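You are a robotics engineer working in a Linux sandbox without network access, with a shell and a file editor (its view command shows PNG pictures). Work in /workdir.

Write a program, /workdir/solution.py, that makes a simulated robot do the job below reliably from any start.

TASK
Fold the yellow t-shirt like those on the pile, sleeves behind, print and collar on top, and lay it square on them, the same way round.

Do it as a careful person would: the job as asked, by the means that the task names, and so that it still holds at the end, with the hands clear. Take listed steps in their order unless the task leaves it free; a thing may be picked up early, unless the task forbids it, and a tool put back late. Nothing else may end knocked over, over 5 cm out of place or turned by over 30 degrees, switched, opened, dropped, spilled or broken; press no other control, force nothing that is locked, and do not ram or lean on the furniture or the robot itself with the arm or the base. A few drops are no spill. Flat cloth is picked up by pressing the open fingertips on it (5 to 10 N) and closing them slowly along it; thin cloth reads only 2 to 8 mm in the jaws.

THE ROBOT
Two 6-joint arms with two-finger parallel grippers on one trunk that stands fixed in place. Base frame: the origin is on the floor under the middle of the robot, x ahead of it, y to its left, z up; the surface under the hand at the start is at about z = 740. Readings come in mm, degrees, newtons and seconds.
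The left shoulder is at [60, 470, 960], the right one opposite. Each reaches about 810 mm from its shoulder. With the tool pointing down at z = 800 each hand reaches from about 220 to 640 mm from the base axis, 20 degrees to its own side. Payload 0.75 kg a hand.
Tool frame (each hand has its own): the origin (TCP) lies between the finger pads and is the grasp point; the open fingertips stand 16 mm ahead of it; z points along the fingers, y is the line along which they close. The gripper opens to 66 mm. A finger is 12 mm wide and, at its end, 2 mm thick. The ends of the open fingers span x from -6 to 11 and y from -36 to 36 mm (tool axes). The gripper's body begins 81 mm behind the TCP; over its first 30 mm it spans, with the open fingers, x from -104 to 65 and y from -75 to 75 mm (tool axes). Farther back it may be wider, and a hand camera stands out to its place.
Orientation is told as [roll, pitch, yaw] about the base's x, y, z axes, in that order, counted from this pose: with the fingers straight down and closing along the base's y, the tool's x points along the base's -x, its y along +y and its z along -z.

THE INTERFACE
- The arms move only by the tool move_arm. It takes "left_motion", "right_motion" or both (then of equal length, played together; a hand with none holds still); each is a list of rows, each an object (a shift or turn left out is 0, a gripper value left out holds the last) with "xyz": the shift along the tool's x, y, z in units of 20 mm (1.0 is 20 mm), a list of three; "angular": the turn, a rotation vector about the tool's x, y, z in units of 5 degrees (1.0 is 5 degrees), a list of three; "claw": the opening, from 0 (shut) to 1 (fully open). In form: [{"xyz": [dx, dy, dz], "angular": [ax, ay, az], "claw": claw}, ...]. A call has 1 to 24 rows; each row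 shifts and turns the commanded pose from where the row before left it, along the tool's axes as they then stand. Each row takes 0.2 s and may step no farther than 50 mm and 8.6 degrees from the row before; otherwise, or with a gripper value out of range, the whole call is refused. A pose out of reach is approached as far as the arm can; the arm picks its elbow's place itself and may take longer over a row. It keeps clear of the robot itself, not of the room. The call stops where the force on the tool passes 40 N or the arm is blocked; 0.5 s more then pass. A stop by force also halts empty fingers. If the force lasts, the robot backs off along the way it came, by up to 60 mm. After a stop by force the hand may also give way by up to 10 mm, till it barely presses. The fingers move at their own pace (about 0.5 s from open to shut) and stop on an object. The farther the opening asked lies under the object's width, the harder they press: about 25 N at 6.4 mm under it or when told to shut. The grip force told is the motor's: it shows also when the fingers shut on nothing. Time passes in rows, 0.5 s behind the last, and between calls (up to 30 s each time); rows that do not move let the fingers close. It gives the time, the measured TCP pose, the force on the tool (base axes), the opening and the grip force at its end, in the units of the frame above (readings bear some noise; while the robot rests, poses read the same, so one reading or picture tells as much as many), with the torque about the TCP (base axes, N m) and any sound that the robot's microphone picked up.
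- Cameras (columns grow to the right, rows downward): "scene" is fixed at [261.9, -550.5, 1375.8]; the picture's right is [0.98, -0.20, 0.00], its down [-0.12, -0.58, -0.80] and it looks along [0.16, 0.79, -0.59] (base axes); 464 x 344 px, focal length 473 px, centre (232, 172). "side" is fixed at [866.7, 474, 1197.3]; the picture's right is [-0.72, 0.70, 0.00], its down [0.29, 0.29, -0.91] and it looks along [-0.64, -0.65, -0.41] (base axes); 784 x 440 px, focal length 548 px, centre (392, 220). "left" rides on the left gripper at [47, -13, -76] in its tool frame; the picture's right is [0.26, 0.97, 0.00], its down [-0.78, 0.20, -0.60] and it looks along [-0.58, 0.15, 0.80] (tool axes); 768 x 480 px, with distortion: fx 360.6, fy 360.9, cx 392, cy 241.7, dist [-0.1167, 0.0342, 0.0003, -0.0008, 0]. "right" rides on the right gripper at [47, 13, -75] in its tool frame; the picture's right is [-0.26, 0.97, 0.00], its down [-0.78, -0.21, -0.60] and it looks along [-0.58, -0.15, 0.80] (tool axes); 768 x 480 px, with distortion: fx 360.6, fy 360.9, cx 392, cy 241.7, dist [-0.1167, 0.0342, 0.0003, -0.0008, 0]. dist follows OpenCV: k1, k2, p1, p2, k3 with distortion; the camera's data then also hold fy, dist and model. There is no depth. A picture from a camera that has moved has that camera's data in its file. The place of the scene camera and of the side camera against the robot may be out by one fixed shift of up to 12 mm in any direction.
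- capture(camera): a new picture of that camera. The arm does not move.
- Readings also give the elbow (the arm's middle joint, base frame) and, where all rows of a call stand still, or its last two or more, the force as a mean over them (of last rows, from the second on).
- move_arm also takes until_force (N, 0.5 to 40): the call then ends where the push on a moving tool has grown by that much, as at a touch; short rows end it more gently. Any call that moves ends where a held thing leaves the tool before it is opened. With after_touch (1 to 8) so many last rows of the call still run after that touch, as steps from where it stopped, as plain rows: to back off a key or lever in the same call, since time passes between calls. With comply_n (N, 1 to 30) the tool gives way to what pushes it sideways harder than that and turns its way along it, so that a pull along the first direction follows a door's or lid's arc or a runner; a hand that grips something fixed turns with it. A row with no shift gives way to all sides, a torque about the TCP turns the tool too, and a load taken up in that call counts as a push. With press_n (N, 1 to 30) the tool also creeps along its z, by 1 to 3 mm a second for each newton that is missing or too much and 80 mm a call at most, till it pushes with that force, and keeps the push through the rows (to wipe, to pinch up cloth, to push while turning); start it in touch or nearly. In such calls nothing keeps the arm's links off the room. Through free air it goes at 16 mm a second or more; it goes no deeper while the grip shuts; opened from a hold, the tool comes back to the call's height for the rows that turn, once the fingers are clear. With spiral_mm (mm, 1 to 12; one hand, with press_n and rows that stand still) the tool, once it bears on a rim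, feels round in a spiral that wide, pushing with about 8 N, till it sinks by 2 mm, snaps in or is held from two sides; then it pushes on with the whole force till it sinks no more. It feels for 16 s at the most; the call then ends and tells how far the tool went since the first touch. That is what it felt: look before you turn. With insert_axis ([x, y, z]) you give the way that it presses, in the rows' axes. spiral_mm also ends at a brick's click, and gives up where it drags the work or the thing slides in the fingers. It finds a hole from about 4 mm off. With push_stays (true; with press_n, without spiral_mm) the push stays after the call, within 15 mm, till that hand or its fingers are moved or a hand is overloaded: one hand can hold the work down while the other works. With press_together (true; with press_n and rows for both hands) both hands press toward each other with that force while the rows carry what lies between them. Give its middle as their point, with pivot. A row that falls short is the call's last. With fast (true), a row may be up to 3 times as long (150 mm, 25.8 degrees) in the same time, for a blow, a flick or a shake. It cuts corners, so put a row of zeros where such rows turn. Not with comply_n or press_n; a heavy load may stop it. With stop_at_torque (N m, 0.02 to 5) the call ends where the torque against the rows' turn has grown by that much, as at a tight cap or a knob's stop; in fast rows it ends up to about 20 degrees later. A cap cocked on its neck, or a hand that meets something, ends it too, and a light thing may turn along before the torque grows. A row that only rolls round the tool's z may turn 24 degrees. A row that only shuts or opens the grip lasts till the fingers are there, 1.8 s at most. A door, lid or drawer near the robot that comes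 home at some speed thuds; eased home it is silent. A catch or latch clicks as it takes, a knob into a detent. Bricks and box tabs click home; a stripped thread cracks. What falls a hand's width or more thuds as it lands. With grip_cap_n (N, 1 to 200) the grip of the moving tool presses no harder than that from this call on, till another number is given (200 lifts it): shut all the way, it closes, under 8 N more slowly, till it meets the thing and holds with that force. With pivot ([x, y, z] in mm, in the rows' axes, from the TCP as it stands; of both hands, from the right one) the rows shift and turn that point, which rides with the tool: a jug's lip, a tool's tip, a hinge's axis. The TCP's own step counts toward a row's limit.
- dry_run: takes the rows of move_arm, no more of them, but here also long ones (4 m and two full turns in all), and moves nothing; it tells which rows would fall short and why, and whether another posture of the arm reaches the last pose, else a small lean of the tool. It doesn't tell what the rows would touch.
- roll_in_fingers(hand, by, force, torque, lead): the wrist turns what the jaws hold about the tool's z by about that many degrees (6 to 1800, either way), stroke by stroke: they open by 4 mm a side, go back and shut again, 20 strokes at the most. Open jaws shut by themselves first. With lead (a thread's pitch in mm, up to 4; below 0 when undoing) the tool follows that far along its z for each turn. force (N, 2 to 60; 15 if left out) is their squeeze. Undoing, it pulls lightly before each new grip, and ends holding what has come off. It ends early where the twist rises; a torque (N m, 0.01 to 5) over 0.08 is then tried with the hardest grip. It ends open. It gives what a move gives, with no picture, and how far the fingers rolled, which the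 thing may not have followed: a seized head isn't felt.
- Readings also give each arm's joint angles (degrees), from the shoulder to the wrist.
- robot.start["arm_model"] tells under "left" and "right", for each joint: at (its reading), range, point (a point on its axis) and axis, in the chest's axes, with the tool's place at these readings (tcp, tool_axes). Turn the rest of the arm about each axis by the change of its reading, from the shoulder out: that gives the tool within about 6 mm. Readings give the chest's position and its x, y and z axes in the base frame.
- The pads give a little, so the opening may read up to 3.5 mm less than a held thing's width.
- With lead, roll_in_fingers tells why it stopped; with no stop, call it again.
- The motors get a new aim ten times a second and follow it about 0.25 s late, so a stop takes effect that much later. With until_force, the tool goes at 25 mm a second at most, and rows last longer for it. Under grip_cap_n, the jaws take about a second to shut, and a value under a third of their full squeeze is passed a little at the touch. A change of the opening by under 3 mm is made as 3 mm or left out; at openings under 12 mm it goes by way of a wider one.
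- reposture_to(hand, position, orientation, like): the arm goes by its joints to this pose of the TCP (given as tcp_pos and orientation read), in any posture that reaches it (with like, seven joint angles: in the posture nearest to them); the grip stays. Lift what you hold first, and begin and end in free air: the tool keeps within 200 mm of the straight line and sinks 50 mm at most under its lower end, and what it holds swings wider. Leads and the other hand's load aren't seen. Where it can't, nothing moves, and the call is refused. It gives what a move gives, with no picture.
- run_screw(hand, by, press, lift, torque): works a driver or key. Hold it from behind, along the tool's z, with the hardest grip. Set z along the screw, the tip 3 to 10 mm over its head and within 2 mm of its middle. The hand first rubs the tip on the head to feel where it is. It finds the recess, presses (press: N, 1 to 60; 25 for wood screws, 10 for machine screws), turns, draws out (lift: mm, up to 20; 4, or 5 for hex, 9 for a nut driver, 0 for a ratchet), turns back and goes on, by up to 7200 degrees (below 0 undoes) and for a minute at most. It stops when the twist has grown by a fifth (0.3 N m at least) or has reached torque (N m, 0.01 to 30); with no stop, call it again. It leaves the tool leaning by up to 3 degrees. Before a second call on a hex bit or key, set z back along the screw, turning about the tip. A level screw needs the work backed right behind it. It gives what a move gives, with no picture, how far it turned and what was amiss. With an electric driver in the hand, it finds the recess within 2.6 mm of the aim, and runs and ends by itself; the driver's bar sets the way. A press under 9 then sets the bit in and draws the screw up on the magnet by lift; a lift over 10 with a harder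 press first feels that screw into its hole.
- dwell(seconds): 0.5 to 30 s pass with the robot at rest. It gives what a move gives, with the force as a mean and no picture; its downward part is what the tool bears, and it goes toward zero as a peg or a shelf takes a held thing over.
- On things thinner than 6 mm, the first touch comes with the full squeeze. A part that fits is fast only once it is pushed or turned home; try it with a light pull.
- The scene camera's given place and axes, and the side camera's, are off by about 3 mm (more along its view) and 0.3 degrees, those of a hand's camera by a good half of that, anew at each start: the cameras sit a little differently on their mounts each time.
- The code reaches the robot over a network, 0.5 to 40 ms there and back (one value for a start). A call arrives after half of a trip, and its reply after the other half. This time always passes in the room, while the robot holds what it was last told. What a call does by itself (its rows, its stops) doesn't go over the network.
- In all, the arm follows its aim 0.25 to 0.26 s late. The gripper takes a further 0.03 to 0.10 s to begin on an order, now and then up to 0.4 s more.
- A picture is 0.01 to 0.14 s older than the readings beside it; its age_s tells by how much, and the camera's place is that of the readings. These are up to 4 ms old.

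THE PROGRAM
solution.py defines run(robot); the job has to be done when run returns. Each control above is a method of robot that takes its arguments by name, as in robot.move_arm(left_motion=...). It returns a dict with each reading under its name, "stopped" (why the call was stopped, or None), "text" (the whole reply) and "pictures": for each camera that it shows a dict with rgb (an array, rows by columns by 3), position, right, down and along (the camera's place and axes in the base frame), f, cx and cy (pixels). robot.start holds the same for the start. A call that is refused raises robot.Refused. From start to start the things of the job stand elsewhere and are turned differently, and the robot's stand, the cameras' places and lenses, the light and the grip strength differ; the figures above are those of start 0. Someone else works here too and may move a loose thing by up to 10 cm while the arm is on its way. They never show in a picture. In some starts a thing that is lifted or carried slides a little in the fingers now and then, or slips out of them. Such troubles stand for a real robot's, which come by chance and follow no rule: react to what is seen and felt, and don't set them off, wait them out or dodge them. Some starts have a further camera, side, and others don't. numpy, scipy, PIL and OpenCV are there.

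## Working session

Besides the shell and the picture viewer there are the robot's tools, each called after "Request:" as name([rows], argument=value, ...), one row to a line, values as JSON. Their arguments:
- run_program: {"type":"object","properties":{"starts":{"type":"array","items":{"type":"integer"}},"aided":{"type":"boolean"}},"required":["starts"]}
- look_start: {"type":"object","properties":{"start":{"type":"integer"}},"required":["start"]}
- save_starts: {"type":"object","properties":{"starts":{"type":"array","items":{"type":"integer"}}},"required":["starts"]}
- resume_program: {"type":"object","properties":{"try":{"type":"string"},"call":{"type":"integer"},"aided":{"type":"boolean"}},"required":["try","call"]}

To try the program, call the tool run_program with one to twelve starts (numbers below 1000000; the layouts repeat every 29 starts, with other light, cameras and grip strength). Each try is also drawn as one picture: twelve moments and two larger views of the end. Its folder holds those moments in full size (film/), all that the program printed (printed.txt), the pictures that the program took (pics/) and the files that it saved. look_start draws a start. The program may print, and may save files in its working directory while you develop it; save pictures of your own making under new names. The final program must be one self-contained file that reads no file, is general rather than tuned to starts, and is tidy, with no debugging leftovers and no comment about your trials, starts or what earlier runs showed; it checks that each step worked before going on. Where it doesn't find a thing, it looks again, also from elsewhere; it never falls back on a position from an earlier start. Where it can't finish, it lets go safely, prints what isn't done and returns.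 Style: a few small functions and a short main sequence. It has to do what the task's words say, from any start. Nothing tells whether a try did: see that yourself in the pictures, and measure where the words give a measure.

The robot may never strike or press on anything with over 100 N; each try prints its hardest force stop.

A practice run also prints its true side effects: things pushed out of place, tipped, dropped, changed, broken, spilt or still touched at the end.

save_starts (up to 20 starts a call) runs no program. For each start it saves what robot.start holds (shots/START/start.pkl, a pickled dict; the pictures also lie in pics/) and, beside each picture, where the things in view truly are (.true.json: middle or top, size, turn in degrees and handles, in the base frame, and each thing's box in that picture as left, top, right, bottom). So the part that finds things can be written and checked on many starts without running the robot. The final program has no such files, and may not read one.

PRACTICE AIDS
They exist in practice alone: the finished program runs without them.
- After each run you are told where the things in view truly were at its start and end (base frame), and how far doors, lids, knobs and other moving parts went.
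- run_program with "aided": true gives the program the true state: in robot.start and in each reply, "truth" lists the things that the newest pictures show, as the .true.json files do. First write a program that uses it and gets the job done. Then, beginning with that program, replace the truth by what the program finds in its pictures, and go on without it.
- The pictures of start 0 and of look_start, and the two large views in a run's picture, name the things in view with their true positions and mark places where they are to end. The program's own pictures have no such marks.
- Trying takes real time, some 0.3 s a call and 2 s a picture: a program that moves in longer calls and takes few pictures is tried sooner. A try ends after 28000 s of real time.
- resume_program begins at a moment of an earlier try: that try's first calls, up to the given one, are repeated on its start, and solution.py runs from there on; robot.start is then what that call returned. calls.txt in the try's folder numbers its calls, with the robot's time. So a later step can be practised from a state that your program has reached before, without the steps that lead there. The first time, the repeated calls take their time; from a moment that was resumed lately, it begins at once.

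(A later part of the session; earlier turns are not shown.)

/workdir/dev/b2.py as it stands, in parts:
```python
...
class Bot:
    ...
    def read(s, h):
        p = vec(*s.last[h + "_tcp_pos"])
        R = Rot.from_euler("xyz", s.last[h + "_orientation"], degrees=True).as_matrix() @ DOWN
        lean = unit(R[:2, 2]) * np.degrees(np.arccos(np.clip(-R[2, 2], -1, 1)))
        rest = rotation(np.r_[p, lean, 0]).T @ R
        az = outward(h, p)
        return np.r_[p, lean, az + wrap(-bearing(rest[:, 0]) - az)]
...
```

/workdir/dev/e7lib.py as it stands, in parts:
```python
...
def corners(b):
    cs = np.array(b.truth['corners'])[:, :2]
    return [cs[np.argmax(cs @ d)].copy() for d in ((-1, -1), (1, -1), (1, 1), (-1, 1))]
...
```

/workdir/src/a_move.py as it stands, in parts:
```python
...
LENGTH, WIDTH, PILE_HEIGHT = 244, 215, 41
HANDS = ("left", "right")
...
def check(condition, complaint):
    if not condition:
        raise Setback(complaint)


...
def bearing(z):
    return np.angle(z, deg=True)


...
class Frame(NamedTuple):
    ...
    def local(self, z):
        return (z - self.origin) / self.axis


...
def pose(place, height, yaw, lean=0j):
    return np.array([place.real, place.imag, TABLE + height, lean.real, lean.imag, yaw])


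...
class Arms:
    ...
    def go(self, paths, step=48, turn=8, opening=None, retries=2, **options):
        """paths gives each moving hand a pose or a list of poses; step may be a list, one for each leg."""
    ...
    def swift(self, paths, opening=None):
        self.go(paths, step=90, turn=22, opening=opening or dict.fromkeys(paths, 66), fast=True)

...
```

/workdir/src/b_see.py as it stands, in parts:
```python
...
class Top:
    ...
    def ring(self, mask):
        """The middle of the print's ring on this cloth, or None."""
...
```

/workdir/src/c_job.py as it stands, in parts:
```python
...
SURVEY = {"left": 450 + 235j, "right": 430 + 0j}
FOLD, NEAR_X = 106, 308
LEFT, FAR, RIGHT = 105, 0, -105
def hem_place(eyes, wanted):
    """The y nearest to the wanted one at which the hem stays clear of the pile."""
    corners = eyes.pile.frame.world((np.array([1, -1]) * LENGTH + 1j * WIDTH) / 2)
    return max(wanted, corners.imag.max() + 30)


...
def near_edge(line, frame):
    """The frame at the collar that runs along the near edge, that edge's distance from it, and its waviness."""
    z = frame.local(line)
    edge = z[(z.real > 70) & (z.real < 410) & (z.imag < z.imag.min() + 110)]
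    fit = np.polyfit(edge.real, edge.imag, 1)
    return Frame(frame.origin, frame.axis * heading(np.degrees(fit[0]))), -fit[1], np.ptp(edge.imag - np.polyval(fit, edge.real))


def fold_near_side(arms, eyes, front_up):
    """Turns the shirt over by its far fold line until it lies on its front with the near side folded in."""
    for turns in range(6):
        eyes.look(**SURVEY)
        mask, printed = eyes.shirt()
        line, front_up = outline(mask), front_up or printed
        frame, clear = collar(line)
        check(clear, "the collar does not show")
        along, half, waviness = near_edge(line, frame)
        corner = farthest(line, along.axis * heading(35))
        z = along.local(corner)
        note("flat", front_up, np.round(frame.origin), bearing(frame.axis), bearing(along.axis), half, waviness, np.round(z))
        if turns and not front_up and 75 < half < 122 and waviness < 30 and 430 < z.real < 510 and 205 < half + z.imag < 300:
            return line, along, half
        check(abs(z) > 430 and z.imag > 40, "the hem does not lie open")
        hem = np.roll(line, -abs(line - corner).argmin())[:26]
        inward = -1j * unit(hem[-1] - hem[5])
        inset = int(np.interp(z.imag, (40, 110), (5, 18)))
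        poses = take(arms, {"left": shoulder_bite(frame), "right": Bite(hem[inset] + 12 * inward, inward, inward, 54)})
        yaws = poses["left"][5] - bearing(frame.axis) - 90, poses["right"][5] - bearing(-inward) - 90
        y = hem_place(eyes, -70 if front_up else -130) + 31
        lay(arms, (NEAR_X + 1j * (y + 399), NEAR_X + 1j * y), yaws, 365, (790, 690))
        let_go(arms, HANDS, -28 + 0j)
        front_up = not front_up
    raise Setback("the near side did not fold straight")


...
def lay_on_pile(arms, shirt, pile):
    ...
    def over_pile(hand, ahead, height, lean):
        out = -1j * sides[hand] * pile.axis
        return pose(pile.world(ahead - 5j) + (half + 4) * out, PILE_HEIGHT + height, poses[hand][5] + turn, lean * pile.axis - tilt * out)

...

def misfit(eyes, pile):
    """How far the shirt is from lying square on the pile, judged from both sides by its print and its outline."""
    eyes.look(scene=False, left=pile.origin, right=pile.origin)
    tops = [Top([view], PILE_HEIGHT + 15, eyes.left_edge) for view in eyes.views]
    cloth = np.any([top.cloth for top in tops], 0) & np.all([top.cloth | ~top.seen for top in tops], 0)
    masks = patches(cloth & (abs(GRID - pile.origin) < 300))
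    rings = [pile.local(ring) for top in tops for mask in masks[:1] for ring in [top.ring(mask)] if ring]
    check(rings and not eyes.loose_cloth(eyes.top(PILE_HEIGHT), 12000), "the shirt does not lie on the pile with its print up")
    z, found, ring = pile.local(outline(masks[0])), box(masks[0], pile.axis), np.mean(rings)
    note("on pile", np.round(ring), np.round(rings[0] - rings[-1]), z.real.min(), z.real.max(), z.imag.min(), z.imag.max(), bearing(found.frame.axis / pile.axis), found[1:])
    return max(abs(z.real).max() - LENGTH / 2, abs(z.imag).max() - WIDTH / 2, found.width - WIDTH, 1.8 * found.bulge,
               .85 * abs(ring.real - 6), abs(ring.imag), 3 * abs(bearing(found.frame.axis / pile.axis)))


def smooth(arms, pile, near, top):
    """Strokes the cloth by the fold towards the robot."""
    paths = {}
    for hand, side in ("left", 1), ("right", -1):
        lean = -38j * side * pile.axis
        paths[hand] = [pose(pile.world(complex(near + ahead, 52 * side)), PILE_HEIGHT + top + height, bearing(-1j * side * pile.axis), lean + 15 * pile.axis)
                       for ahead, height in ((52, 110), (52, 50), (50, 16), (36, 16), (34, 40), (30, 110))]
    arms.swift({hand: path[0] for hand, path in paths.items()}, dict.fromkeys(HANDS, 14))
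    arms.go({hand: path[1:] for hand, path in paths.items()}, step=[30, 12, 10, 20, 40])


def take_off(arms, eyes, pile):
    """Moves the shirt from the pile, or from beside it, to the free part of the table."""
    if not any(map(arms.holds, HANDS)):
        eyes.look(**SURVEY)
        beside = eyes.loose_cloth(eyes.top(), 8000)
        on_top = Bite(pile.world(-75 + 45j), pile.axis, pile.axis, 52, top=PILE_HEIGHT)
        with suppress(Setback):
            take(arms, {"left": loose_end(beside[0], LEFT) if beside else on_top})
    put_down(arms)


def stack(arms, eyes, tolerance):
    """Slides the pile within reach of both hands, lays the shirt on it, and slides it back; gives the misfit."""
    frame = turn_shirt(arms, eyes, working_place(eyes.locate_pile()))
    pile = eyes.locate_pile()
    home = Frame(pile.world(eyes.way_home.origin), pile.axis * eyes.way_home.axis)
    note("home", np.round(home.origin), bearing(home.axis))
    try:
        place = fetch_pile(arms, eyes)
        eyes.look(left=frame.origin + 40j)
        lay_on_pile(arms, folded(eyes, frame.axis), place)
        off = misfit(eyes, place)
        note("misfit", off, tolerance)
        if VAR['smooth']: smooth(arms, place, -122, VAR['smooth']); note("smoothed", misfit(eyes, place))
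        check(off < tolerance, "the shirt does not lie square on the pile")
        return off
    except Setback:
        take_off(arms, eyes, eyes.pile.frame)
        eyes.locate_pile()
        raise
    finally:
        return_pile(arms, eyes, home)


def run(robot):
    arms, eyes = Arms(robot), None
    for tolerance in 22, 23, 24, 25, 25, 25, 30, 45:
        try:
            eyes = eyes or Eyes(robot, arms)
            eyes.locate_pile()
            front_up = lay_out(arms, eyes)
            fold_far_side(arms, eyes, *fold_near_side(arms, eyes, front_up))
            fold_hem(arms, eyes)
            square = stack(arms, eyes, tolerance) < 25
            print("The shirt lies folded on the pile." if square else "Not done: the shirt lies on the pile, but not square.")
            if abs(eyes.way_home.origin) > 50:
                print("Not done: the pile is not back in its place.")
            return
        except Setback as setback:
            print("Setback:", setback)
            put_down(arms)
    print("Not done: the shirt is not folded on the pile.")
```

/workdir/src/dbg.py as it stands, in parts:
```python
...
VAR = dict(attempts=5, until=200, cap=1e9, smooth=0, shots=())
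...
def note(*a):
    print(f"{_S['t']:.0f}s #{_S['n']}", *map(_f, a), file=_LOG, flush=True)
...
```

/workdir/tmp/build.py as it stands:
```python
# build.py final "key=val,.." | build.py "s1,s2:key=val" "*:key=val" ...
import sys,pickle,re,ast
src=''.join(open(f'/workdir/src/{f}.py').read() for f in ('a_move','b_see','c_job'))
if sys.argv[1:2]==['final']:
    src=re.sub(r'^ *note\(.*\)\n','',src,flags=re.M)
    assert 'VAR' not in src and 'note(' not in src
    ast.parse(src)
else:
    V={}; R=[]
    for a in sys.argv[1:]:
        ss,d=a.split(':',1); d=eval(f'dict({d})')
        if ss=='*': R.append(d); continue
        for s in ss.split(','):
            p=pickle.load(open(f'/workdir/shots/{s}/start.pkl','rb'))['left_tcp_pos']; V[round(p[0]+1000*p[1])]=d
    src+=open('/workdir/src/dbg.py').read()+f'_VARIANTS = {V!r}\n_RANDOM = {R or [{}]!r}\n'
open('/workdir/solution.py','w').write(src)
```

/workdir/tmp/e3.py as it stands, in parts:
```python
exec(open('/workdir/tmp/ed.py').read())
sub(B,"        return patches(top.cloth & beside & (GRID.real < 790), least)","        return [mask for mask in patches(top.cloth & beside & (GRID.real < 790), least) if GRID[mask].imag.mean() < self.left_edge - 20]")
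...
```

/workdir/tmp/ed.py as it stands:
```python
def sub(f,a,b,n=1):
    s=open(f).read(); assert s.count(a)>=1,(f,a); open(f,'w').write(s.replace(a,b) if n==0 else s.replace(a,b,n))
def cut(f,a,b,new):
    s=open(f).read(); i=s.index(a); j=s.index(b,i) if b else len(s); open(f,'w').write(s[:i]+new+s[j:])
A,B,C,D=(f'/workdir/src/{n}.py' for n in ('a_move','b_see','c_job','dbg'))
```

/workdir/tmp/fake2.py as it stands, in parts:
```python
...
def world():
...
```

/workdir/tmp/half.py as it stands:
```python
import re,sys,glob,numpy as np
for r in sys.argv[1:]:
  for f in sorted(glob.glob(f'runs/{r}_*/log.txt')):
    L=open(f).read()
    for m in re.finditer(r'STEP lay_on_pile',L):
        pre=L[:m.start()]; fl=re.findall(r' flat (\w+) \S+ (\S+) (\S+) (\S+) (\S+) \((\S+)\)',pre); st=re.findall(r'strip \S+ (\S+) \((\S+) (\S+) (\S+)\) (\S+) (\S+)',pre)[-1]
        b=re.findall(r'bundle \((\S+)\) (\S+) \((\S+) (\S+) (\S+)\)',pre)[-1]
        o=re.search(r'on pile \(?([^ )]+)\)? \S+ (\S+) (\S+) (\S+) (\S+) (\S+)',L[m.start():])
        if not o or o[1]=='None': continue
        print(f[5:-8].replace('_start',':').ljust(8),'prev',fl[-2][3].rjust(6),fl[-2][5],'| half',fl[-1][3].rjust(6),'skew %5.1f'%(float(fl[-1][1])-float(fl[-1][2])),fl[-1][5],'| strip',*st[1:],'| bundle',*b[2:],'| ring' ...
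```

View /workdir/tmp/a.png

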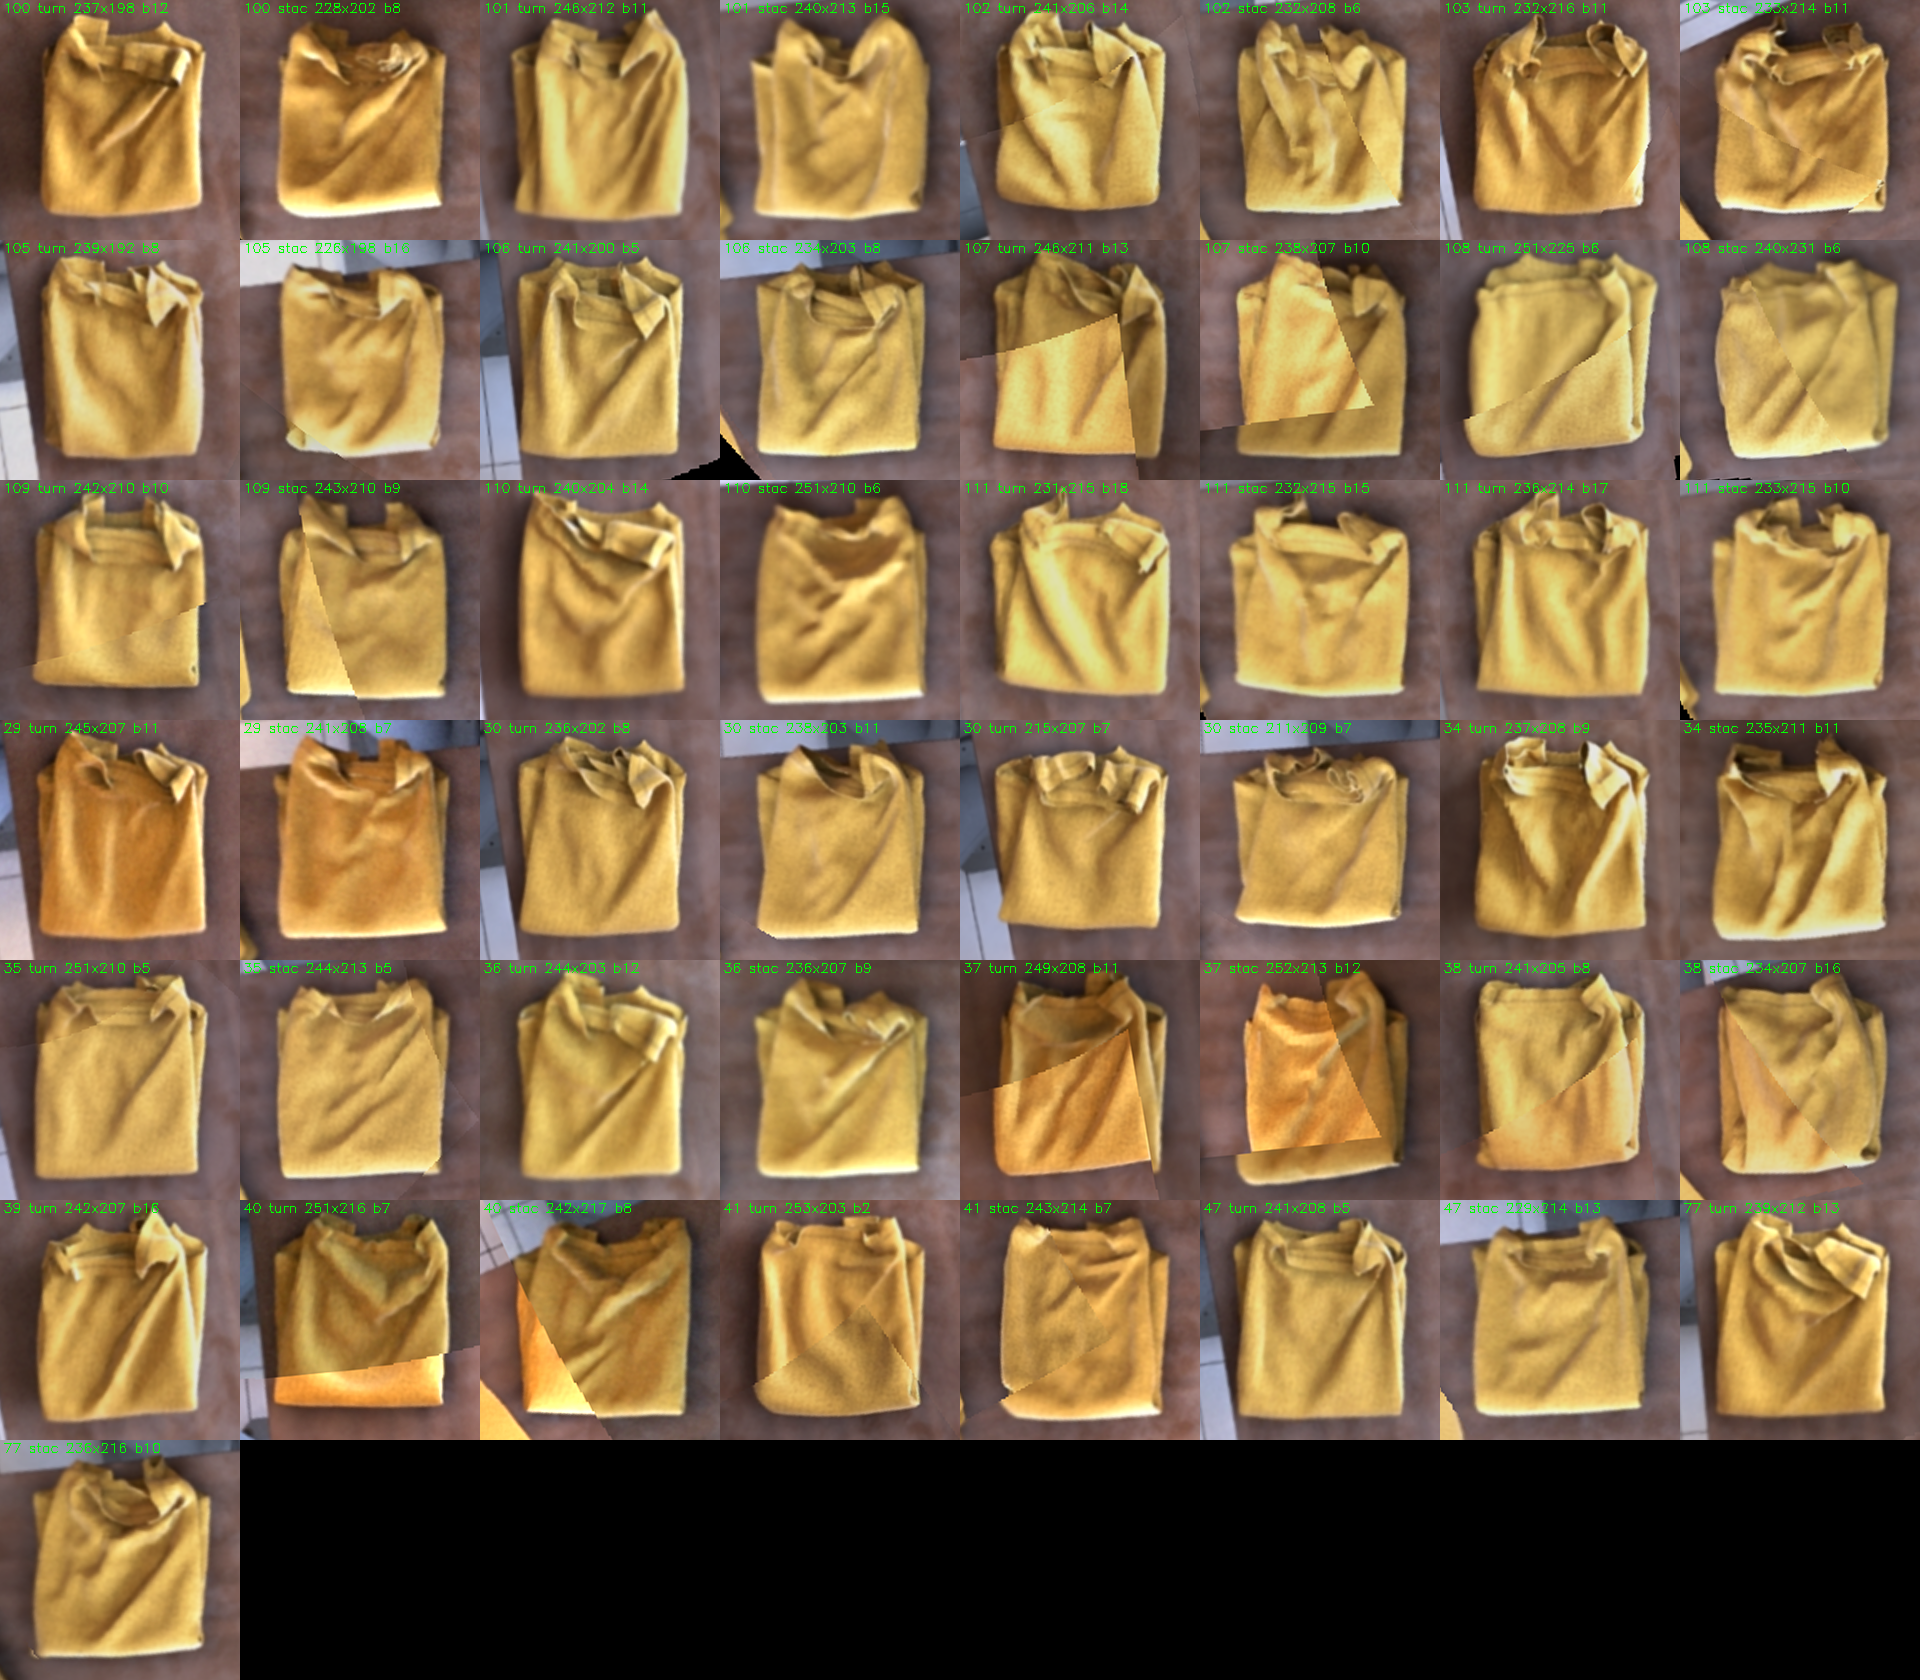

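```bash
cd /workdir; python3 - <<'E'
exec(open('/workdir/tmp/ed.py').read())
sub(C,'FOLD, NEAR_X = 106, 308','FOLD, NEAR_X = 112, 308')
sub(C,'75 < half < 122','80 < half < 128')
sub(C,'''    """The y nearest to the wanted one at which the hem stays clear of the pile."""''','''    """The y nearest to the wanted one at which the hem stays clear of the pile and the collar on the table."""''')
sub(C,'return max(wanted, corners.imag.max() + 30)','return max(min(wanted, eyes.left_edge - 481), corners.imag.max() + 30)')
sub(C,'pile.world(ahead - 5j)','pile.world(ahead - 3j)')
sub(C,'''    fit = np.polyfit(edge.real, edge.imag, 1)
''','''    check(len(edge) > 20, "the near edge does not show")
    fit = np.polyfit(edge.real, edge.imag, 1)
''')
cut(C,'def smooth(','def take_off(','')
sub(C,'def misfit(eyes, pile):','''def smooth(arms, pile):
    """Strokes out the ridge that the bites have left by the fold."""
    stroke = (-70, 120), (-70, 60), (-72, 26), (-86, 26), (-88, 50), (-92, 120)
    paths = {hand: [pose(pile.world(complex(ahead, 52 * side)), PILE_HEIGHT + height, bearing(-1j * side * pile.axis), (15 - 38j * side) * pile.axis)
                    for ahead, height in stroke] for hand, side in (("left", 1), ("right", -1))}
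    arms.swift({hand: path[0] for hand, path in paths.items()}, dict.fromkeys(HANDS, 14))
    arms.go({hand: path[1:] for hand, path in paths.items()}, step=[30, 12, 10, 20, 40])


def misfit(eyes, pile):''')
sub(C,'''        off = misfit(eyes, place)
''','''        smooth(arms, place)
        off = misfit(eyes, place)
''')
sub(C,'''        if VAR['smooth']: smooth(arms, place, -122, VAR['smooth']); note("smoothed", misfit(eyes, place))
''','')
sub(C,'''.85 * abs(ring.real - 6), abs(ring.imag), 3 * abs''','''.85 * abs(ring.real - 2), abs(ring.imag), .85 * abs(ring.imag - pile.local(found.frame.origin).imag),
               3 * abs''')
sub(C,'''        except Setback as setback:
            print("Setback:", setback)''','''        except (Setback, IndexError, ValueError) as setback:
            print("Setback:", setback)''')
E
python3 tmp/build.py "*:until=640"; python3 tmp/fake2.py 24 583-320j 12 | tail -3; grep '!!\|CRASH\|SETB' tmp/f/log.txt | head
```

```text
The shirt lies folded on the pile.
142s #108   !! pile right [463.   47.4 766.    6.3  37.9  71.6] 782.2
142s #108   !! pile right [463.   47.4 755.4   6.3  37.9  71.6] 771.6
143s #109   !! pile right [463.   47.4 755.4   6.3  37.9  71.6] 771.6
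```

Request:
run_program(starts=[112,113,114,115,116,117,118,119,120,126,127,133])

```text
start 112: the program ran to its end; ended at 196 s after 115 calls; force stops 0; side effects: none; picture: runs/058_start112/film.png
truly, at the start (base frame, mm): yellow t-shirt middle [323.0, 320.0, 777.0], its own corners (two of the hem, then the upper outer ends) [[305.0, 364.0, 741.0], [334.0, 323.0, 742.0], [281.0, 223.0, 741.0], [293.0, 290.0, 741.0]], the middle of its top edge [310.0, 290.0, 801.0], 16% lying open; folded yellow t-shirt middle [390.0, -218.0, 771.0], turned -97.0 degrees; folded yellow t-shirt middle [399.0, -221.0, 750.0], turned -100.0 degrees
truly, at the end (base frame, mm): yellow t-shirt middle [368.0, -217.0, 794.0], its own corners (two of the hem, then the upper outer ends) [[507.0, -163.0, 786.0], [465.0, -270.0, 793.0], [415.0, -195.0, 798.0], [396.0, -269.0, 792.0]], the middle of its top edge [483.0, -241.0, 788.0], 27% lying open
The shirt lies folded on the pile.

start 113: the program ran to its end; ended at 275 s after 157 calls; force stops 0; side effects: none; picture: runs/058_start113/film.png
truly, at the start (base frame, mm): yellow t-shirt middle [385.0, 163.0, 777.0], its own corners (two of the hem, then the upper outer ends) [[378.0, 210.0, 741.0], [396.0, 163.0, 742.0], [320.0, 80.0, 741.0], [348.0, 141.0, 741.0]], the middle of its top edge [364.0, 137.0, 801.0], 16% lying open; folded yellow t-shirt middle [409.0, -447.0, 771.0], turned -70.0 degrees; folded yellow t-shirt middle [418.0, -435.0, 750.0], turned -72.0 degrees
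truly, at the end (base frame, mm): yellow t-shirt middle [420.0, -437.0, 795.0], its own corners (two of the hem, then the upper outer ends) [[507.0, -315.0, 789.0], [524.0, -447.0, 800.0], [461.0, -387.0, 803.0], [463.0, -452.0, 786.0]], the middle of its top edge [537.0, -415.0, 785.0], 28% lying open
Setback: the hem does not lie open
The shirt lies folded on the pile.

start 114: the program ran to its end; ended at 228 s after 145 calls; force stops 0; side effects: none; picture: runs/058_start114/film.png
truly, at the start (base frame, mm): yellow t-shirt middle [439.0, 126.0, 777.0], its own corners (two of the hem, then the upper outer ends) [[426.0, 171.0, 741.0], [450.0, 127.0, 742.0], [388.0, 33.0, 741.0], [406.0, 99.0, 741.0]], the middle of its top edge [423.0, 97.0, 801.0], 16% lying open; folded yellow t-shirt middle [439.0, -492.0, 771.0], turned -70.0 degrees; folded yellow t-shirt middle [448.0, -480.0, 750.0], turned -73.0 degrees
truly, at the end (base frame, mm): yellow t-shirt middle [417.0, -498.0, 796.0], its own corners (two of the hem, then the upper outer ends) [[496.0, -421.0, 792.0], [536.0, -538.0, 783.0], [451.0, -453.0, 802.0], [467.0, -518.0, 786.0]], the middle of its top edge [530.0, -462.0, 792.0], 27% lying open
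The shirt lies folded on the pile.

start 115: the program ran to its end; ended at 197 s after 115 calls; force stops 0; side effects: none; picture: runs/058_start115/film.png
truly, at the start (base frame, mm): yellow t-shirt middle [499.0, 162.0, 777.0], its own corners (two of the hem, then the upper outer ends) [[464.0, 193.0, 741.0], [508.0, 168.0, 742.0], [503.0, 56.0, 741.0], [485.0, 121.0, 741.0]], the middle of its top edge [500.0, 128.0, 801.0], 16% lying open; folded yellow t-shirt middle [549.0, -396.0, 771.0], turned -65.0 degrees; folded yellow t-shirt middle [556.0, -388.0, 750.0], turned -68.0 degrees
truly, at the end (base frame, mm): yellow t-shirt middle [531.0, -399.0, 794.0], its own corners (two of the hem, then the upper outer ends) [[563.0, -309.0, 786.0], [631.0, -461.0, 783.0], [587.0, -334.0, 794.0], [588.0, -407.0, 792.0]], the middle of its top edge [657.0, -341.0, 783.0], 32% lying open
The shirt lies folded on the pile.

start 116: the program ran to its end; ended at 202 s after 121 calls; force stops 0; side effects: none; picture: runs/058_start116/film.png
truly, at the start (base frame, mm): yellow t-shirt middle [474.0, 209.0, 777.0], its own corners (two of the hem, then the upper outer ends) [[443.0, 243.0, 741.0], [484.0, 215.0, 742.0], [469.0, 103.0, 741.0], [457.0, 170.0, 741.0]], the middle of its top edge [473.0, 176.0, 801.0], 16% lying open; folded yellow t-shirt middle [568.0, -474.0, 771.0], turned -64.0 degrees; folded yellow t-shirt middle [576.0, -466.0, 750.0], turned -67.0 degrees
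truly, at the end (base frame, mm): yellow t-shirt middle [550.0, -488.0, 794.0], its own corners (two of the hem, then the upper outer ends) [[602.0, -340.0, 777.0], [673.0, -524.0, 795.0], [582.0, -436.0, 801.0], [614.0, -510.0, 789.0]], the middle of its top edge [666.0, -449.0, 783.0], 30% lying open
The shirt lies folded on the pile.

start 117: the program ran to its end; ended at 197 s after 123 calls; force stops 0; side effects: none; picture: runs/058_start117/film.png
truly, at the start (base frame, mm): yellow t-shirt middle [458.0, 349.0, 777.0], its own corners (two of the hem, then the upper outer ends) [[438.0, 392.0, 741.0], [469.0, 352.0, 742.0], [420.0, 250.0, 741.0], [429.0, 317.0, 741.0]], the middle of its top edge [446.0, 318.0, 801.0], 16% lying open; folded yellow t-shirt middle [492.0, -262.0, 771.0], turned -58.0 degrees; folded yellow t-shirt middle [497.0, -253.0, 750.0], turned -61.0 degrees
truly, at the end (base frame, mm): yellow t-shirt middle [489.0, -271.0, 793.0], its own corners (two of the hem, then the upper outer ends) [[547.0, -153.0, 786.0], [589.0, -282.0, 793.0], [540.0, -213.0, 799.0], [547.0, -294.0, 792.0]], the middle of its top edge [611.0, -226.0, 782.0], 29% lying open
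The shirt lies folded on the pile.

start 118: the program ran to its end; ended at 728 s after 462 calls; force stops 0; side effects: tee is still touched; picture: runs/058_start118/film.png
truly, at the start (base frame, mm): yellow t-shirt middle [356.0, 196.0, 777.0], its own corners (two of the hem, then the upper outer ends) [[331.0, 235.0, 741.0], [366.0, 200.0, 742.0], [331.0, 93.0, 741.0], [331.0, 160.0, 741.0]], the middle of its top edge [348.0, 163.0, 801.0], 16% lying open; folded yellow t-shirt middle [457.0, -495.0, 771.0], turned -98.0 degrees; folded yellow t-shirt middle [466.0, -499.0, 750.0], turned -100.0 degrees
truly, at the end (base frame, mm): yellow t-shirt middle [419.0, 91.0, 746.0], its own corners (two of the hem, then the upper outer ends) [[320.0, -187.0, 757.0], [492.0, 27.0, 742.0], [285.0, 353.0, 756.0], [654.0, -20.0, 747.0]], the middle of its top edge [547.0, 242.0, 742.0], 71% lying open; folded yellow t-shirt middle [447.0, -515.0, 771.0], turned -99.0 degrees; folded yellow t-shirt middle [456.0, -521.0, 750.0], turned -100.0 degrees
Setback: the shirt does not lie square on the pile
Setback: the shirt does not lie square on the pile

start 119: the program ran to its end; ended at 231 s after 139 calls; force stops 0; side effects: none; picture: runs/058_start119/film.png
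truly, at the start (base frame, mm): yellow t-shirt middle [432.0, 243.0, 777.0], its own corners (two of the hem, then the upper outer ends) [[409.0, 284.0, 741.0], [443.0, 247.0, 742.0], [403.0, 141.0, 741.0], [406.0, 209.0, 741.0]], the middle of its top edge [423.0, 211.0, 801.0], 16% lying open; folded yellow t-shirt middle [426.0, -431.0, 771.0], turned -68.0 degrees; folded yellow t-shirt middle [434.0, -420.0, 750.0], turned -71.0 degrees
truly, at the end (base frame, mm): yellow t-shirt middle [412.0, -433.0, 796.0], its own corners (two of the hem, then the upper outer ends) [[495.0, -346.0, 797.0], [498.0, -486.0, 793.0], [472.0, -395.0, 793.0], [454.0, -444.0, 787.0]], the middle of its top edge [528.0, -392.0, 782.0], 28% lying open
The shirt lies folded on the pile.

start 120: the program ran to its end; ended at 908 s after 531 calls; force stops 0; side effects: tee is still touched; picture: runs/058_start120/film.png
truly, at the start (base frame, mm): yellow t-shirt middle [354.0, 169.0, 777.0], its own corners (two of the hem, then the upper outer ends) [[341.0, 214.0, 741.0], [366.0, 170.0, 742.0], [302.0, 77.0, 741.0], [321.0, 142.0, 741.0]], the middle of its top edge [338.0, 140.0, 801.0], 16% lying open; folded yellow t-shirt middle [437.0, -352.0, 771.0], turned -97.0 degrees; folded yellow t-shirt middle [446.0, -355.0, 750.0], turned -100.0 degrees
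truly, at the end (base frame, mm): yellow t-shirt middle [419.0, 76.0, 748.0], its own corners (two of the hem, then the upper outer ends) [[497.0, 147.0, 748.0], [333.0, 305.0, 761.0], [645.0, 193.0, 745.0], [308.0, -193.0, 752.0]], the middle of its top edge [530.0, -70.0, 747.0], 62% lying open; folded yellow t-shirt middle [432.0, -340.0, 750.0], turned -101.0 degrees; folded yellow t-shirt middle [427.0, -334.0, 771.0], turned -102.0 degrees
Setback: the shirt does not lie square on the pile
Setback: the hem does not lie open
Setback: the shirt does not lie square on the pile
Setback: the shirt does not lie square on the pile

start 126: the program ran to its end; ended at 190 s after 115 calls; force stops 0; side effects: none; picture: runs/058_start126/film.png
truly, at the start (base frame, mm): yellow t-shirt middle [444.0, 265.0, 777.0], its own corners (two of the hem, then the upper outer ends) [[427.0, 309.0, 741.0], [455.0, 268.0, 742.0], [401.0, 169.0, 741.0], [414.0, 236.0, 741.0]], the middle of its top edge [431.0, 235.0, 801.0], 16% lying open; folded yellow t-shirt middle [405.0, -290.0, 771.0], turned -98.0 degrees; folded yellow t-shirt middle [415.0, -295.0, 750.0], turned -101.0 degrees
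truly, at the end (base frame, mm): yellow t-shirt middle [397.0, -281.0, 795.0], its own corners (two of the hem, then the upper outer ends) [[543.0, -238.0, 781.0], [491.0, -379.0, 782.0], [434.0, -253.0, 803.0], [425.0, -282.0, 786.0]], the middle of its top edge [502.0, -318.0, 787.0], 28% lying open
The shirt lies folded on the pile.

start 127: the program ran to its end; ended at 204 s after 115 calls; force stops 0; side effects: none; picture: runs/058_start127/film.png
truly, at the start (base frame, mm): yellow t-shirt middle [463.0, 129.0, 777.0], its own corners (two of the hem, then the upper outer ends) [[454.0, 175.0, 741.0], [474.0, 129.0, 742.0], [403.0, 41.0, 741.0], [428.0, 105.0, 741.0]], the middle of its top edge [444.0, 101.0, 801.0], 16% lying open; folded yellow t-shirt middle [473.0, -419.0, 771.0], turned -104.0 degrees; folded yellow t-shirt middle [483.0, -421.0, 750.0], turned -107.0 degrees
truly, at the end (base frame, mm): yellow t-shirt middle [434.0, -394.0, 795.0], its own corners (two of the hem, then the upper outer ends) [[581.0, -363.0, 796.0], [539.0, -478.0, 791.0], [482.0, -370.0, 796.0], [465.0, -422.0, 792.0]], the middle of its top edge [535.0, -435.0, 799.0], 26% lying open
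The shirt lies folded on the pile.

start 133: the program ran to its end; ended at 745 s after 452 calls; force stops 0; side effects: tee is still touched; picture: runs/058_start133/film.png
truly, at the start (base frame, mm): yellow t-shirt middle [371.0, 198.0, 777.0], its own corners (two of the hem, then the upper outer ends) [[342.0, 236.0, 741.0], [381.0, 204.0, 742.0], [356.0, 94.0, 741.0], [350.0, 161.0, 741.0]], the middle of its top edge [366.0, 166.0, 801.0], 16% lying open
truly, at the end (base frame, mm): yellow t-shirt middle [402.0, 93.0, 745.0], its own corners (two of the hem, then the upper outer ends) [[322.0, -168.0, 741.0], [498.0, 38.0, 751.0], [320.0, 354.0, 751.0], [613.0, -17.0, 749.0]], the middle of its top edge [517.0, 246.0, 742.0], 63% lying open; folded yellow t-shirt middle [430.0, -510.0, 750.0], turned -98.0 degrees; folded yellow t-shirt middle [421.0, -508.0, 771.0], turned -95.0 degrees
Setback: the fingers found no hold on the cloth
Setback: the hem does not lie open
Setback: the hem does not lie open
Setback: the hem does not lie open
Setback: the hem does not lie open
Setback: the hem does not lie open
Setback: the hem does not lie open
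```

```bash
cd /workdir; python3 tmp/fin2.py 058 6 0.92; python3 tmp/half.py 058; for s in 113 118 120 133; do echo == $s; grep -h "cuff\|diagonal\| flat \| strip \|bundle\|on pile\|misfit [0-9]\|SETBACK\|!!" runs/058_start$s/log.txt | cut -c1-200; done
```

```text
058:112  prev   93.4 460+204j | half  109.5 skew  -4.5 501+135j | strip 477.1 191.6 8.9 173.4 203.8 | bundle 245.4 204.2 7.9 | ring   -7-10j r/l -107.4 108.8 skew -0.5
058:113  prev   96.6 465+134j | half  100.7 skew  -4.2 493+134j | strip 470.3 180.4 21.2 167.5 200.6 | bundle 239.0 202.9 5.0 | ring   -12-7j r/l -103.5 115.9 skew 1.4
058:114  prev  102.5 450+205j | half  116.0 skew  -2.9 488+151j | strip 467.5 197.9 7.5 189.5 198.0 | bundle 231.9 205.3 20.4 | ring   -15-5j r/l -104.7 119.8 skew 3.7
058:115  prev   96.9 459+155j | half  100.0 skew  -1.9 491+147j | strip 475.6 196.1 19.7 180.7 219.1 | bundle 238.3 231.8 6.5 | ring     3-0j r/l -115.2 113.7 skew 0.3
058:116  prev   96.2 470+151j | half  114.2 skew  -4.5 495+139j | strip 473.7 198.5 8.0 182.4 207.0 | bundle 234.6 218.2 5.7 | ring     6-3j r/l -110.1 128.6 skew 1.9
058:117  prev  104.8 455+206j | half  112.1 skew  -4.3 488+137j | strip 477.6 195.5 9.3 170.8 212.2 | bundle 239.8 214.9 6.6 | ring    9-11j r/l -105.0 113.4 skew -4.5
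058:118  prev  113.0 454+183j | half  109.6 skew  -8.2 492+131j | strip 467.1 191.7 18.1 170.4 216.0 | bundle 241.1 215.8 3.4 | ring   12-22j r/l -97.2 124.8 skew -3.5
058:118  prev  105.6 492+119j | half  107.5 skew  -3.3 483+151j | strip 461.6 195.5 13.9 173.9 214.3 | bundle 242.3 207.3 5.9 | ring    2-22j r/l -107.5 126.0 skew 0.6
058:119  prev   97.0 432+210j | half  123.2 skew -12.8 476+102j | strip 472.5 189.1 8.1 174.4 200.9 | bundle 251.0 205.8 18.2 | ring     1-2j r/l -102.9 126.6 skew 2.5
058:120  prev   90.7 460+166j | half  107.6 skew  -4.9 498+140j | strip 474.9 189.7 12.2 164.6 206.8 | bundle 235.4 207.3 5.0 | ring     4-7j r/l -118.7 108.2 skew -7.9
058:120  prev   99.9 451+199j | half  111.2 skew  -5.3 493+126j | strip 459.7 198.9 14.7 169.8 218.6 | bundle 227.9 216.5 5.9 | ring    5-22j r/l -131.0 108.4 skew -10.1
058:120  prev   87.2 449+139j | half  109.1 skew  -7.4 503+131j | strip 475.3 187.2 15.0 168.4 205.8 | bundle 229.6 210.8 7.0 | ring     7+4j r/l -112.3 109.9 skew -9.5
058:126  prev   96.8 476+104j | half  105.6 skew  -2.2 494+147j | strip 471.0 195.5 16.7 173.8 213.6 | bundle 244.3 212.7 6.3 | ring   -0-10j r/l -113.7 107.2 skew -3.4
058:127  prev  102.0 451+195j | half   98.3 skew  -3.7 489+141j | strip 461.4 188.2 19.5 167.7 208.9 | bundle 230.7 206.3 19.6 | ring   -22-9j r/l -94.6 109.7 skew 0.3
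== 113
8s #9 cuff 7.1 (346+215j) 26068.0
45s #29 diagonal True False -135.7 123008.0
69s #41 flat True (411+335j) -91.6 -88.9 104.9 106.6 (414+12j)
69s #41 SETBACK fold_near_side the hem does not lie open
76s #49 cuff 4.4 (626+170j) 104204.0
112s #69 diagonal True False -142.6 123900.0
131s #81 flat True (422+342j) -87.2 -91.6 96.6 14.5 (465+134j)
158s #93 flat False (411+370j) -96.8 -92.6 100.7 10.9 (493+134j)
174s #104 strip (394+127j) 79.4 (470.3 180.4 21.2) 167.5 200.6
195s #116 bundle (363+27j) 79.3 (238.6 199.3 10.6)
207s #124 bundle (368+125j) 175.9 (238.3 202.0 4.5)
224s #135 bundle (369+124j) 175.7 (239.0 202.9 5.0)
260s #151 on pile (-12-7j) (1-8j) -128.6 113.9 -103.5 115.9 1.4 (239.9 214.0 3.5)
260s #151 misfit 11.6 23
== 118
15s #15 cuff 6.6 (290+228j) 28972.0
52s #35 diagonal True False -132.5 112496.0
71s #47 flat True (441+339j) -86.2 -91.3 113.0 13.5 (454+183j)
92s #59 flat False (419+401j) -100.4 -92.2 109.6 11.7 (492+131j)
108s #70 strip (397+155j) 81.3 (467.1 191.7 18.1) 170.4 216.0
134s #88 bundle (395+51j) 82.3 (243.7 213.0 3.4)
146s #96 bundle (376+115j) 170.8 (240.6 215.2 4.0)
169s #113 bundle (376+115j) 170.5 (241.1 215.8 3.4)
196s #129 on pile (12-22j) (-5-8j) -131.5 131.9 -97.2 124.8 -3.5 (246.6 217.4 7.9)
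196s #129 misfit 32.5 22
239s #156 SETBACK stack the shirt does not lie square on the pile
253s #170 cuff 6.8 (341+86j) 40020.0
292s #190 diagonal False False 10.4 100460.0
296s #196 cuff 4.3 (329+305j) 99216.0
333s #216 diagonal False False 144.9 108780.0
338s #222 cuff 5.2 (540+237j) 108140.0
376s #242 diagonal True True -145.2 100492.0
397s #254 flat False (377+315j) -82.0 -82.8 109.8 108.3 (423+129j)
418s #266 flat True (420+349j) -101.7 -92.0 105.6 6.8 (492+119j)
440s #278 flat False (417+409j) -95.5 -92.2 107.5 4.9 (483+151j)
460s #293 strip (405+158j) 83.6 (461.6 195.5 13.9) 173.9 214.3
486s #311 bundle (384+60j) 75.8 (242.8 208.0 9.6)
499s #319 bundle (381+109j) 177.6 (241.3 206.9 6.5)
521s #336 bundle (380+109j) 177.9 (242.3 207.3 5.9)
548s #352 on pile (2-22j) (-3-8j) -119.0 125.0 -107.5 126.0 0.6 (241.3 225.9 5.3)
548s #352 misfit 24.5 23
593s #379 SETBACK stack the shirt does not lie square on the pile
608s #393 cuff 7.2 (400+315j) 44264.0
646s #413 diagonal True False 156.7 95404.0
651s #419 cuff 8.6 (321+294j) 94792.0
689s #439 diagonal True True -147.4 96056.0
694s #445 cuff 7.1 (292-151j) 97924.0
== 120
8s #9 cuff 6.5 (303+218j) 26888.0
48s #29 diagonal True False -137.8 104456.0
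67s #41 flat True (425+343j) -84.1 -92.3 90.7 18.2 (460+166j)
91s #53 flat False (417+414j) -96.3 -91.4 107.6 4.8 (498+140j)
105s #64 strip (406+164j) 82.5 (474.9 189.7 12.2) 164.6 206.8
125s #76 bundle (393+72j) 80.8 (245.3 204.0 7.8)
137s #84 bundle (392+119j) 176.0 (234.8 206.6 5.7)
152s #94 bundle (392+118j) 175.9 (235.4 207.3 5.0)
180s #110 on pile (4-7j) (-2-2j) -130.8 127.3 -118.7 108.2 -7.9 (235.5 220.7 5.4)
180s #110 misfit 23.8 22
217s #130 SETBACK stack the shirt does not lie square on the pile
224s #138 cuff 7.0 (343+125j) 45276.0
267s #158 diagonal True False -142.6 116652.0
290s #170 flat True (409+333j) -90.5 -86.0 109.9 105.2 (431+15j)
290s #170 SETBACK fold_near_side the hem does not lie open
298s #178 cuff 4.1 (633+175j) 108804.0
333s #198 diagonal False True 145.3 115308.0
338s #204 cuff 4.4 (536+228j) 115604.0
378s #224 diagonal True False -135.2 112664.0
402s #236 flat True (436+341j) -89.9 -94.3 99.9 6.3 (451+199j)
423s #248 flat False (420+408j) -97.6 -92.3 111.2 4.9 (493+126j)
438s #259 strip (392+162j) 81.6 (459.7 198.9 14.7) 169.8 218.6
458s #271 bundle (382+70j) 78.9 (233.6 215.9 7.4)
470s #279 bundle (392+124j) 173.9 (227.5 215.6 6.2)
484s #289 bundle (392+124j) 173.7 (227.9 216.5 5.9)
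520s #305 on pile (5-22j) (-3-5j) -129.6 128.8 -131.0 108.4 -10.1 (232.3 226.8 3.7)
520s #305 misfit 30.2 24
561s #325 SETBACK stack the shirt does not lie square on the pile
567s #333 cuff 6.0 (372+115j) 38960.0
607s #353 diagonal False False 11.5 98900.0
612s #359 cuff 5.0 (469-77j) 97604.0
653s #379 diagonal False True -164.0 120244.0
658s #385 cuff 8.5 (334-144j) 120256.0
696s #405 diagonal True False -145.8 108464.0
716s #417 flat True (404+333j) -87.9 -93.3 87.2 16.8 (449+139j)
741s #429 flat False (420+415j) -98.7 -91.3 109.1 12.0 (503+131j)
756s #440 strip (406+164j) 81.4 (475.3 187.2 15.0) 168.4 205.8
776s #452 bundle (391+68j) 82.8 (240.2 205.2 4.7)
788s #460 bundle (393+123j) 174.2 (229.5 209.1 6.1)
802s #470 bundle (393+122j) 174.1 (229.6 210.8 7.0)
831s #486 on pile (7+4j) (-3-8j) -128.6 139.0 -112.3 109.9 -9.5 (238.3 217.6 6.9)
831s #486 misfit 28.4 25
867s #506 SETBACK stack the shirt does not lie square on the pile
873s #514 cuff 7.0 (396+304j) 38824.0
== 133
8s #9 cuff 6.7 (318+239j) 27956.0
45s #29 diagonal True False -128.0 107244.0
70s #41 flat True (472+322j) -93.3 -95.5 99.2 17.6 (479+100j)
94s #53 flat False (459+380j) -94.5 -94.6 106.6 16.6 (496+157j)
119s #68 strip (443+130j) 81.1 (470.0 207.3 17.0) 190.0 230.2
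140s #80 SETBACK fold_hem the fingers found no hold on the cloth
160s #94 cuff 6.5 (424+11j) 38500.0
191s #113 cuff 4.2 (427+326j) 43092.0
228s #133 diagonal False False -136.2 84144.0
234s #139 cuff 9.0 (293+290j) 86004.0
270s #159 diagonal False False 11.4 95300.0
275s #165 cuff 8.6 (528+169j) 95856.0
311s #185 diagonal False True 10.8 121760.0
316s #191 cuff 4.7 (328-133j) 127168.0
353s #211 diagonal True False -142.5 105920.0
372s #223 flat True (447+317j) -93.8 -101.7 93.1 108.5 (449-48j)
372s #223 SETBACK fold_near_side the hem does not lie open
379s #231 cuff 5.6 (646+145j) 97484.0
414s #251 diagonal True False -138.8 107016.0
434s #263 flat True (453+320j) -90.0 -98.4 111.5 122.0 (448-63j)
434s #263 SETBACK fold_near_side the hem does not lie open
442s #271 cuff 2.6 (658+159j) 100436.0
478s #291 diagonal True False -143.2 107680.0
502s #303 flat True (443+335j) -90.1 -100.0 89.4 111.8 (456-67j)
502s #303 SETBACK fold_near_side the hem does not lie open
510s #311 cuff 3.1 (664+180j) 100672.0
547s #331 diagonal True False -138.1 113476.0
567s #343 flat True (461+322j) -96.4 -89.2 115.8 109.9 (459-98j)
567s #343 SETBACK fold_near_side the hem does not lie open
575s #351 cuff 4.8 (666+146j) 101496.0
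612s #371 diagonal True False -137.2 111572.0
642s #387 flat True (439+339j) -92.6 -92.7 95.1 107.0 (466-76j)
642s #387 SETBACK fold_near_side the hem does not lie open
650s #395 cuff 4.5 (650+174j) 98252.0
686s #415 diagonal True False -139.2 113016.0
706s #427 flat True (455+329j) -92.9 -99.2 101.0 110.0 (443-57j)
706s #427 SETBACK fold_near_side the hem does not lie open
712s #435 cuff 3.7 (666+163j) 89404.0
```

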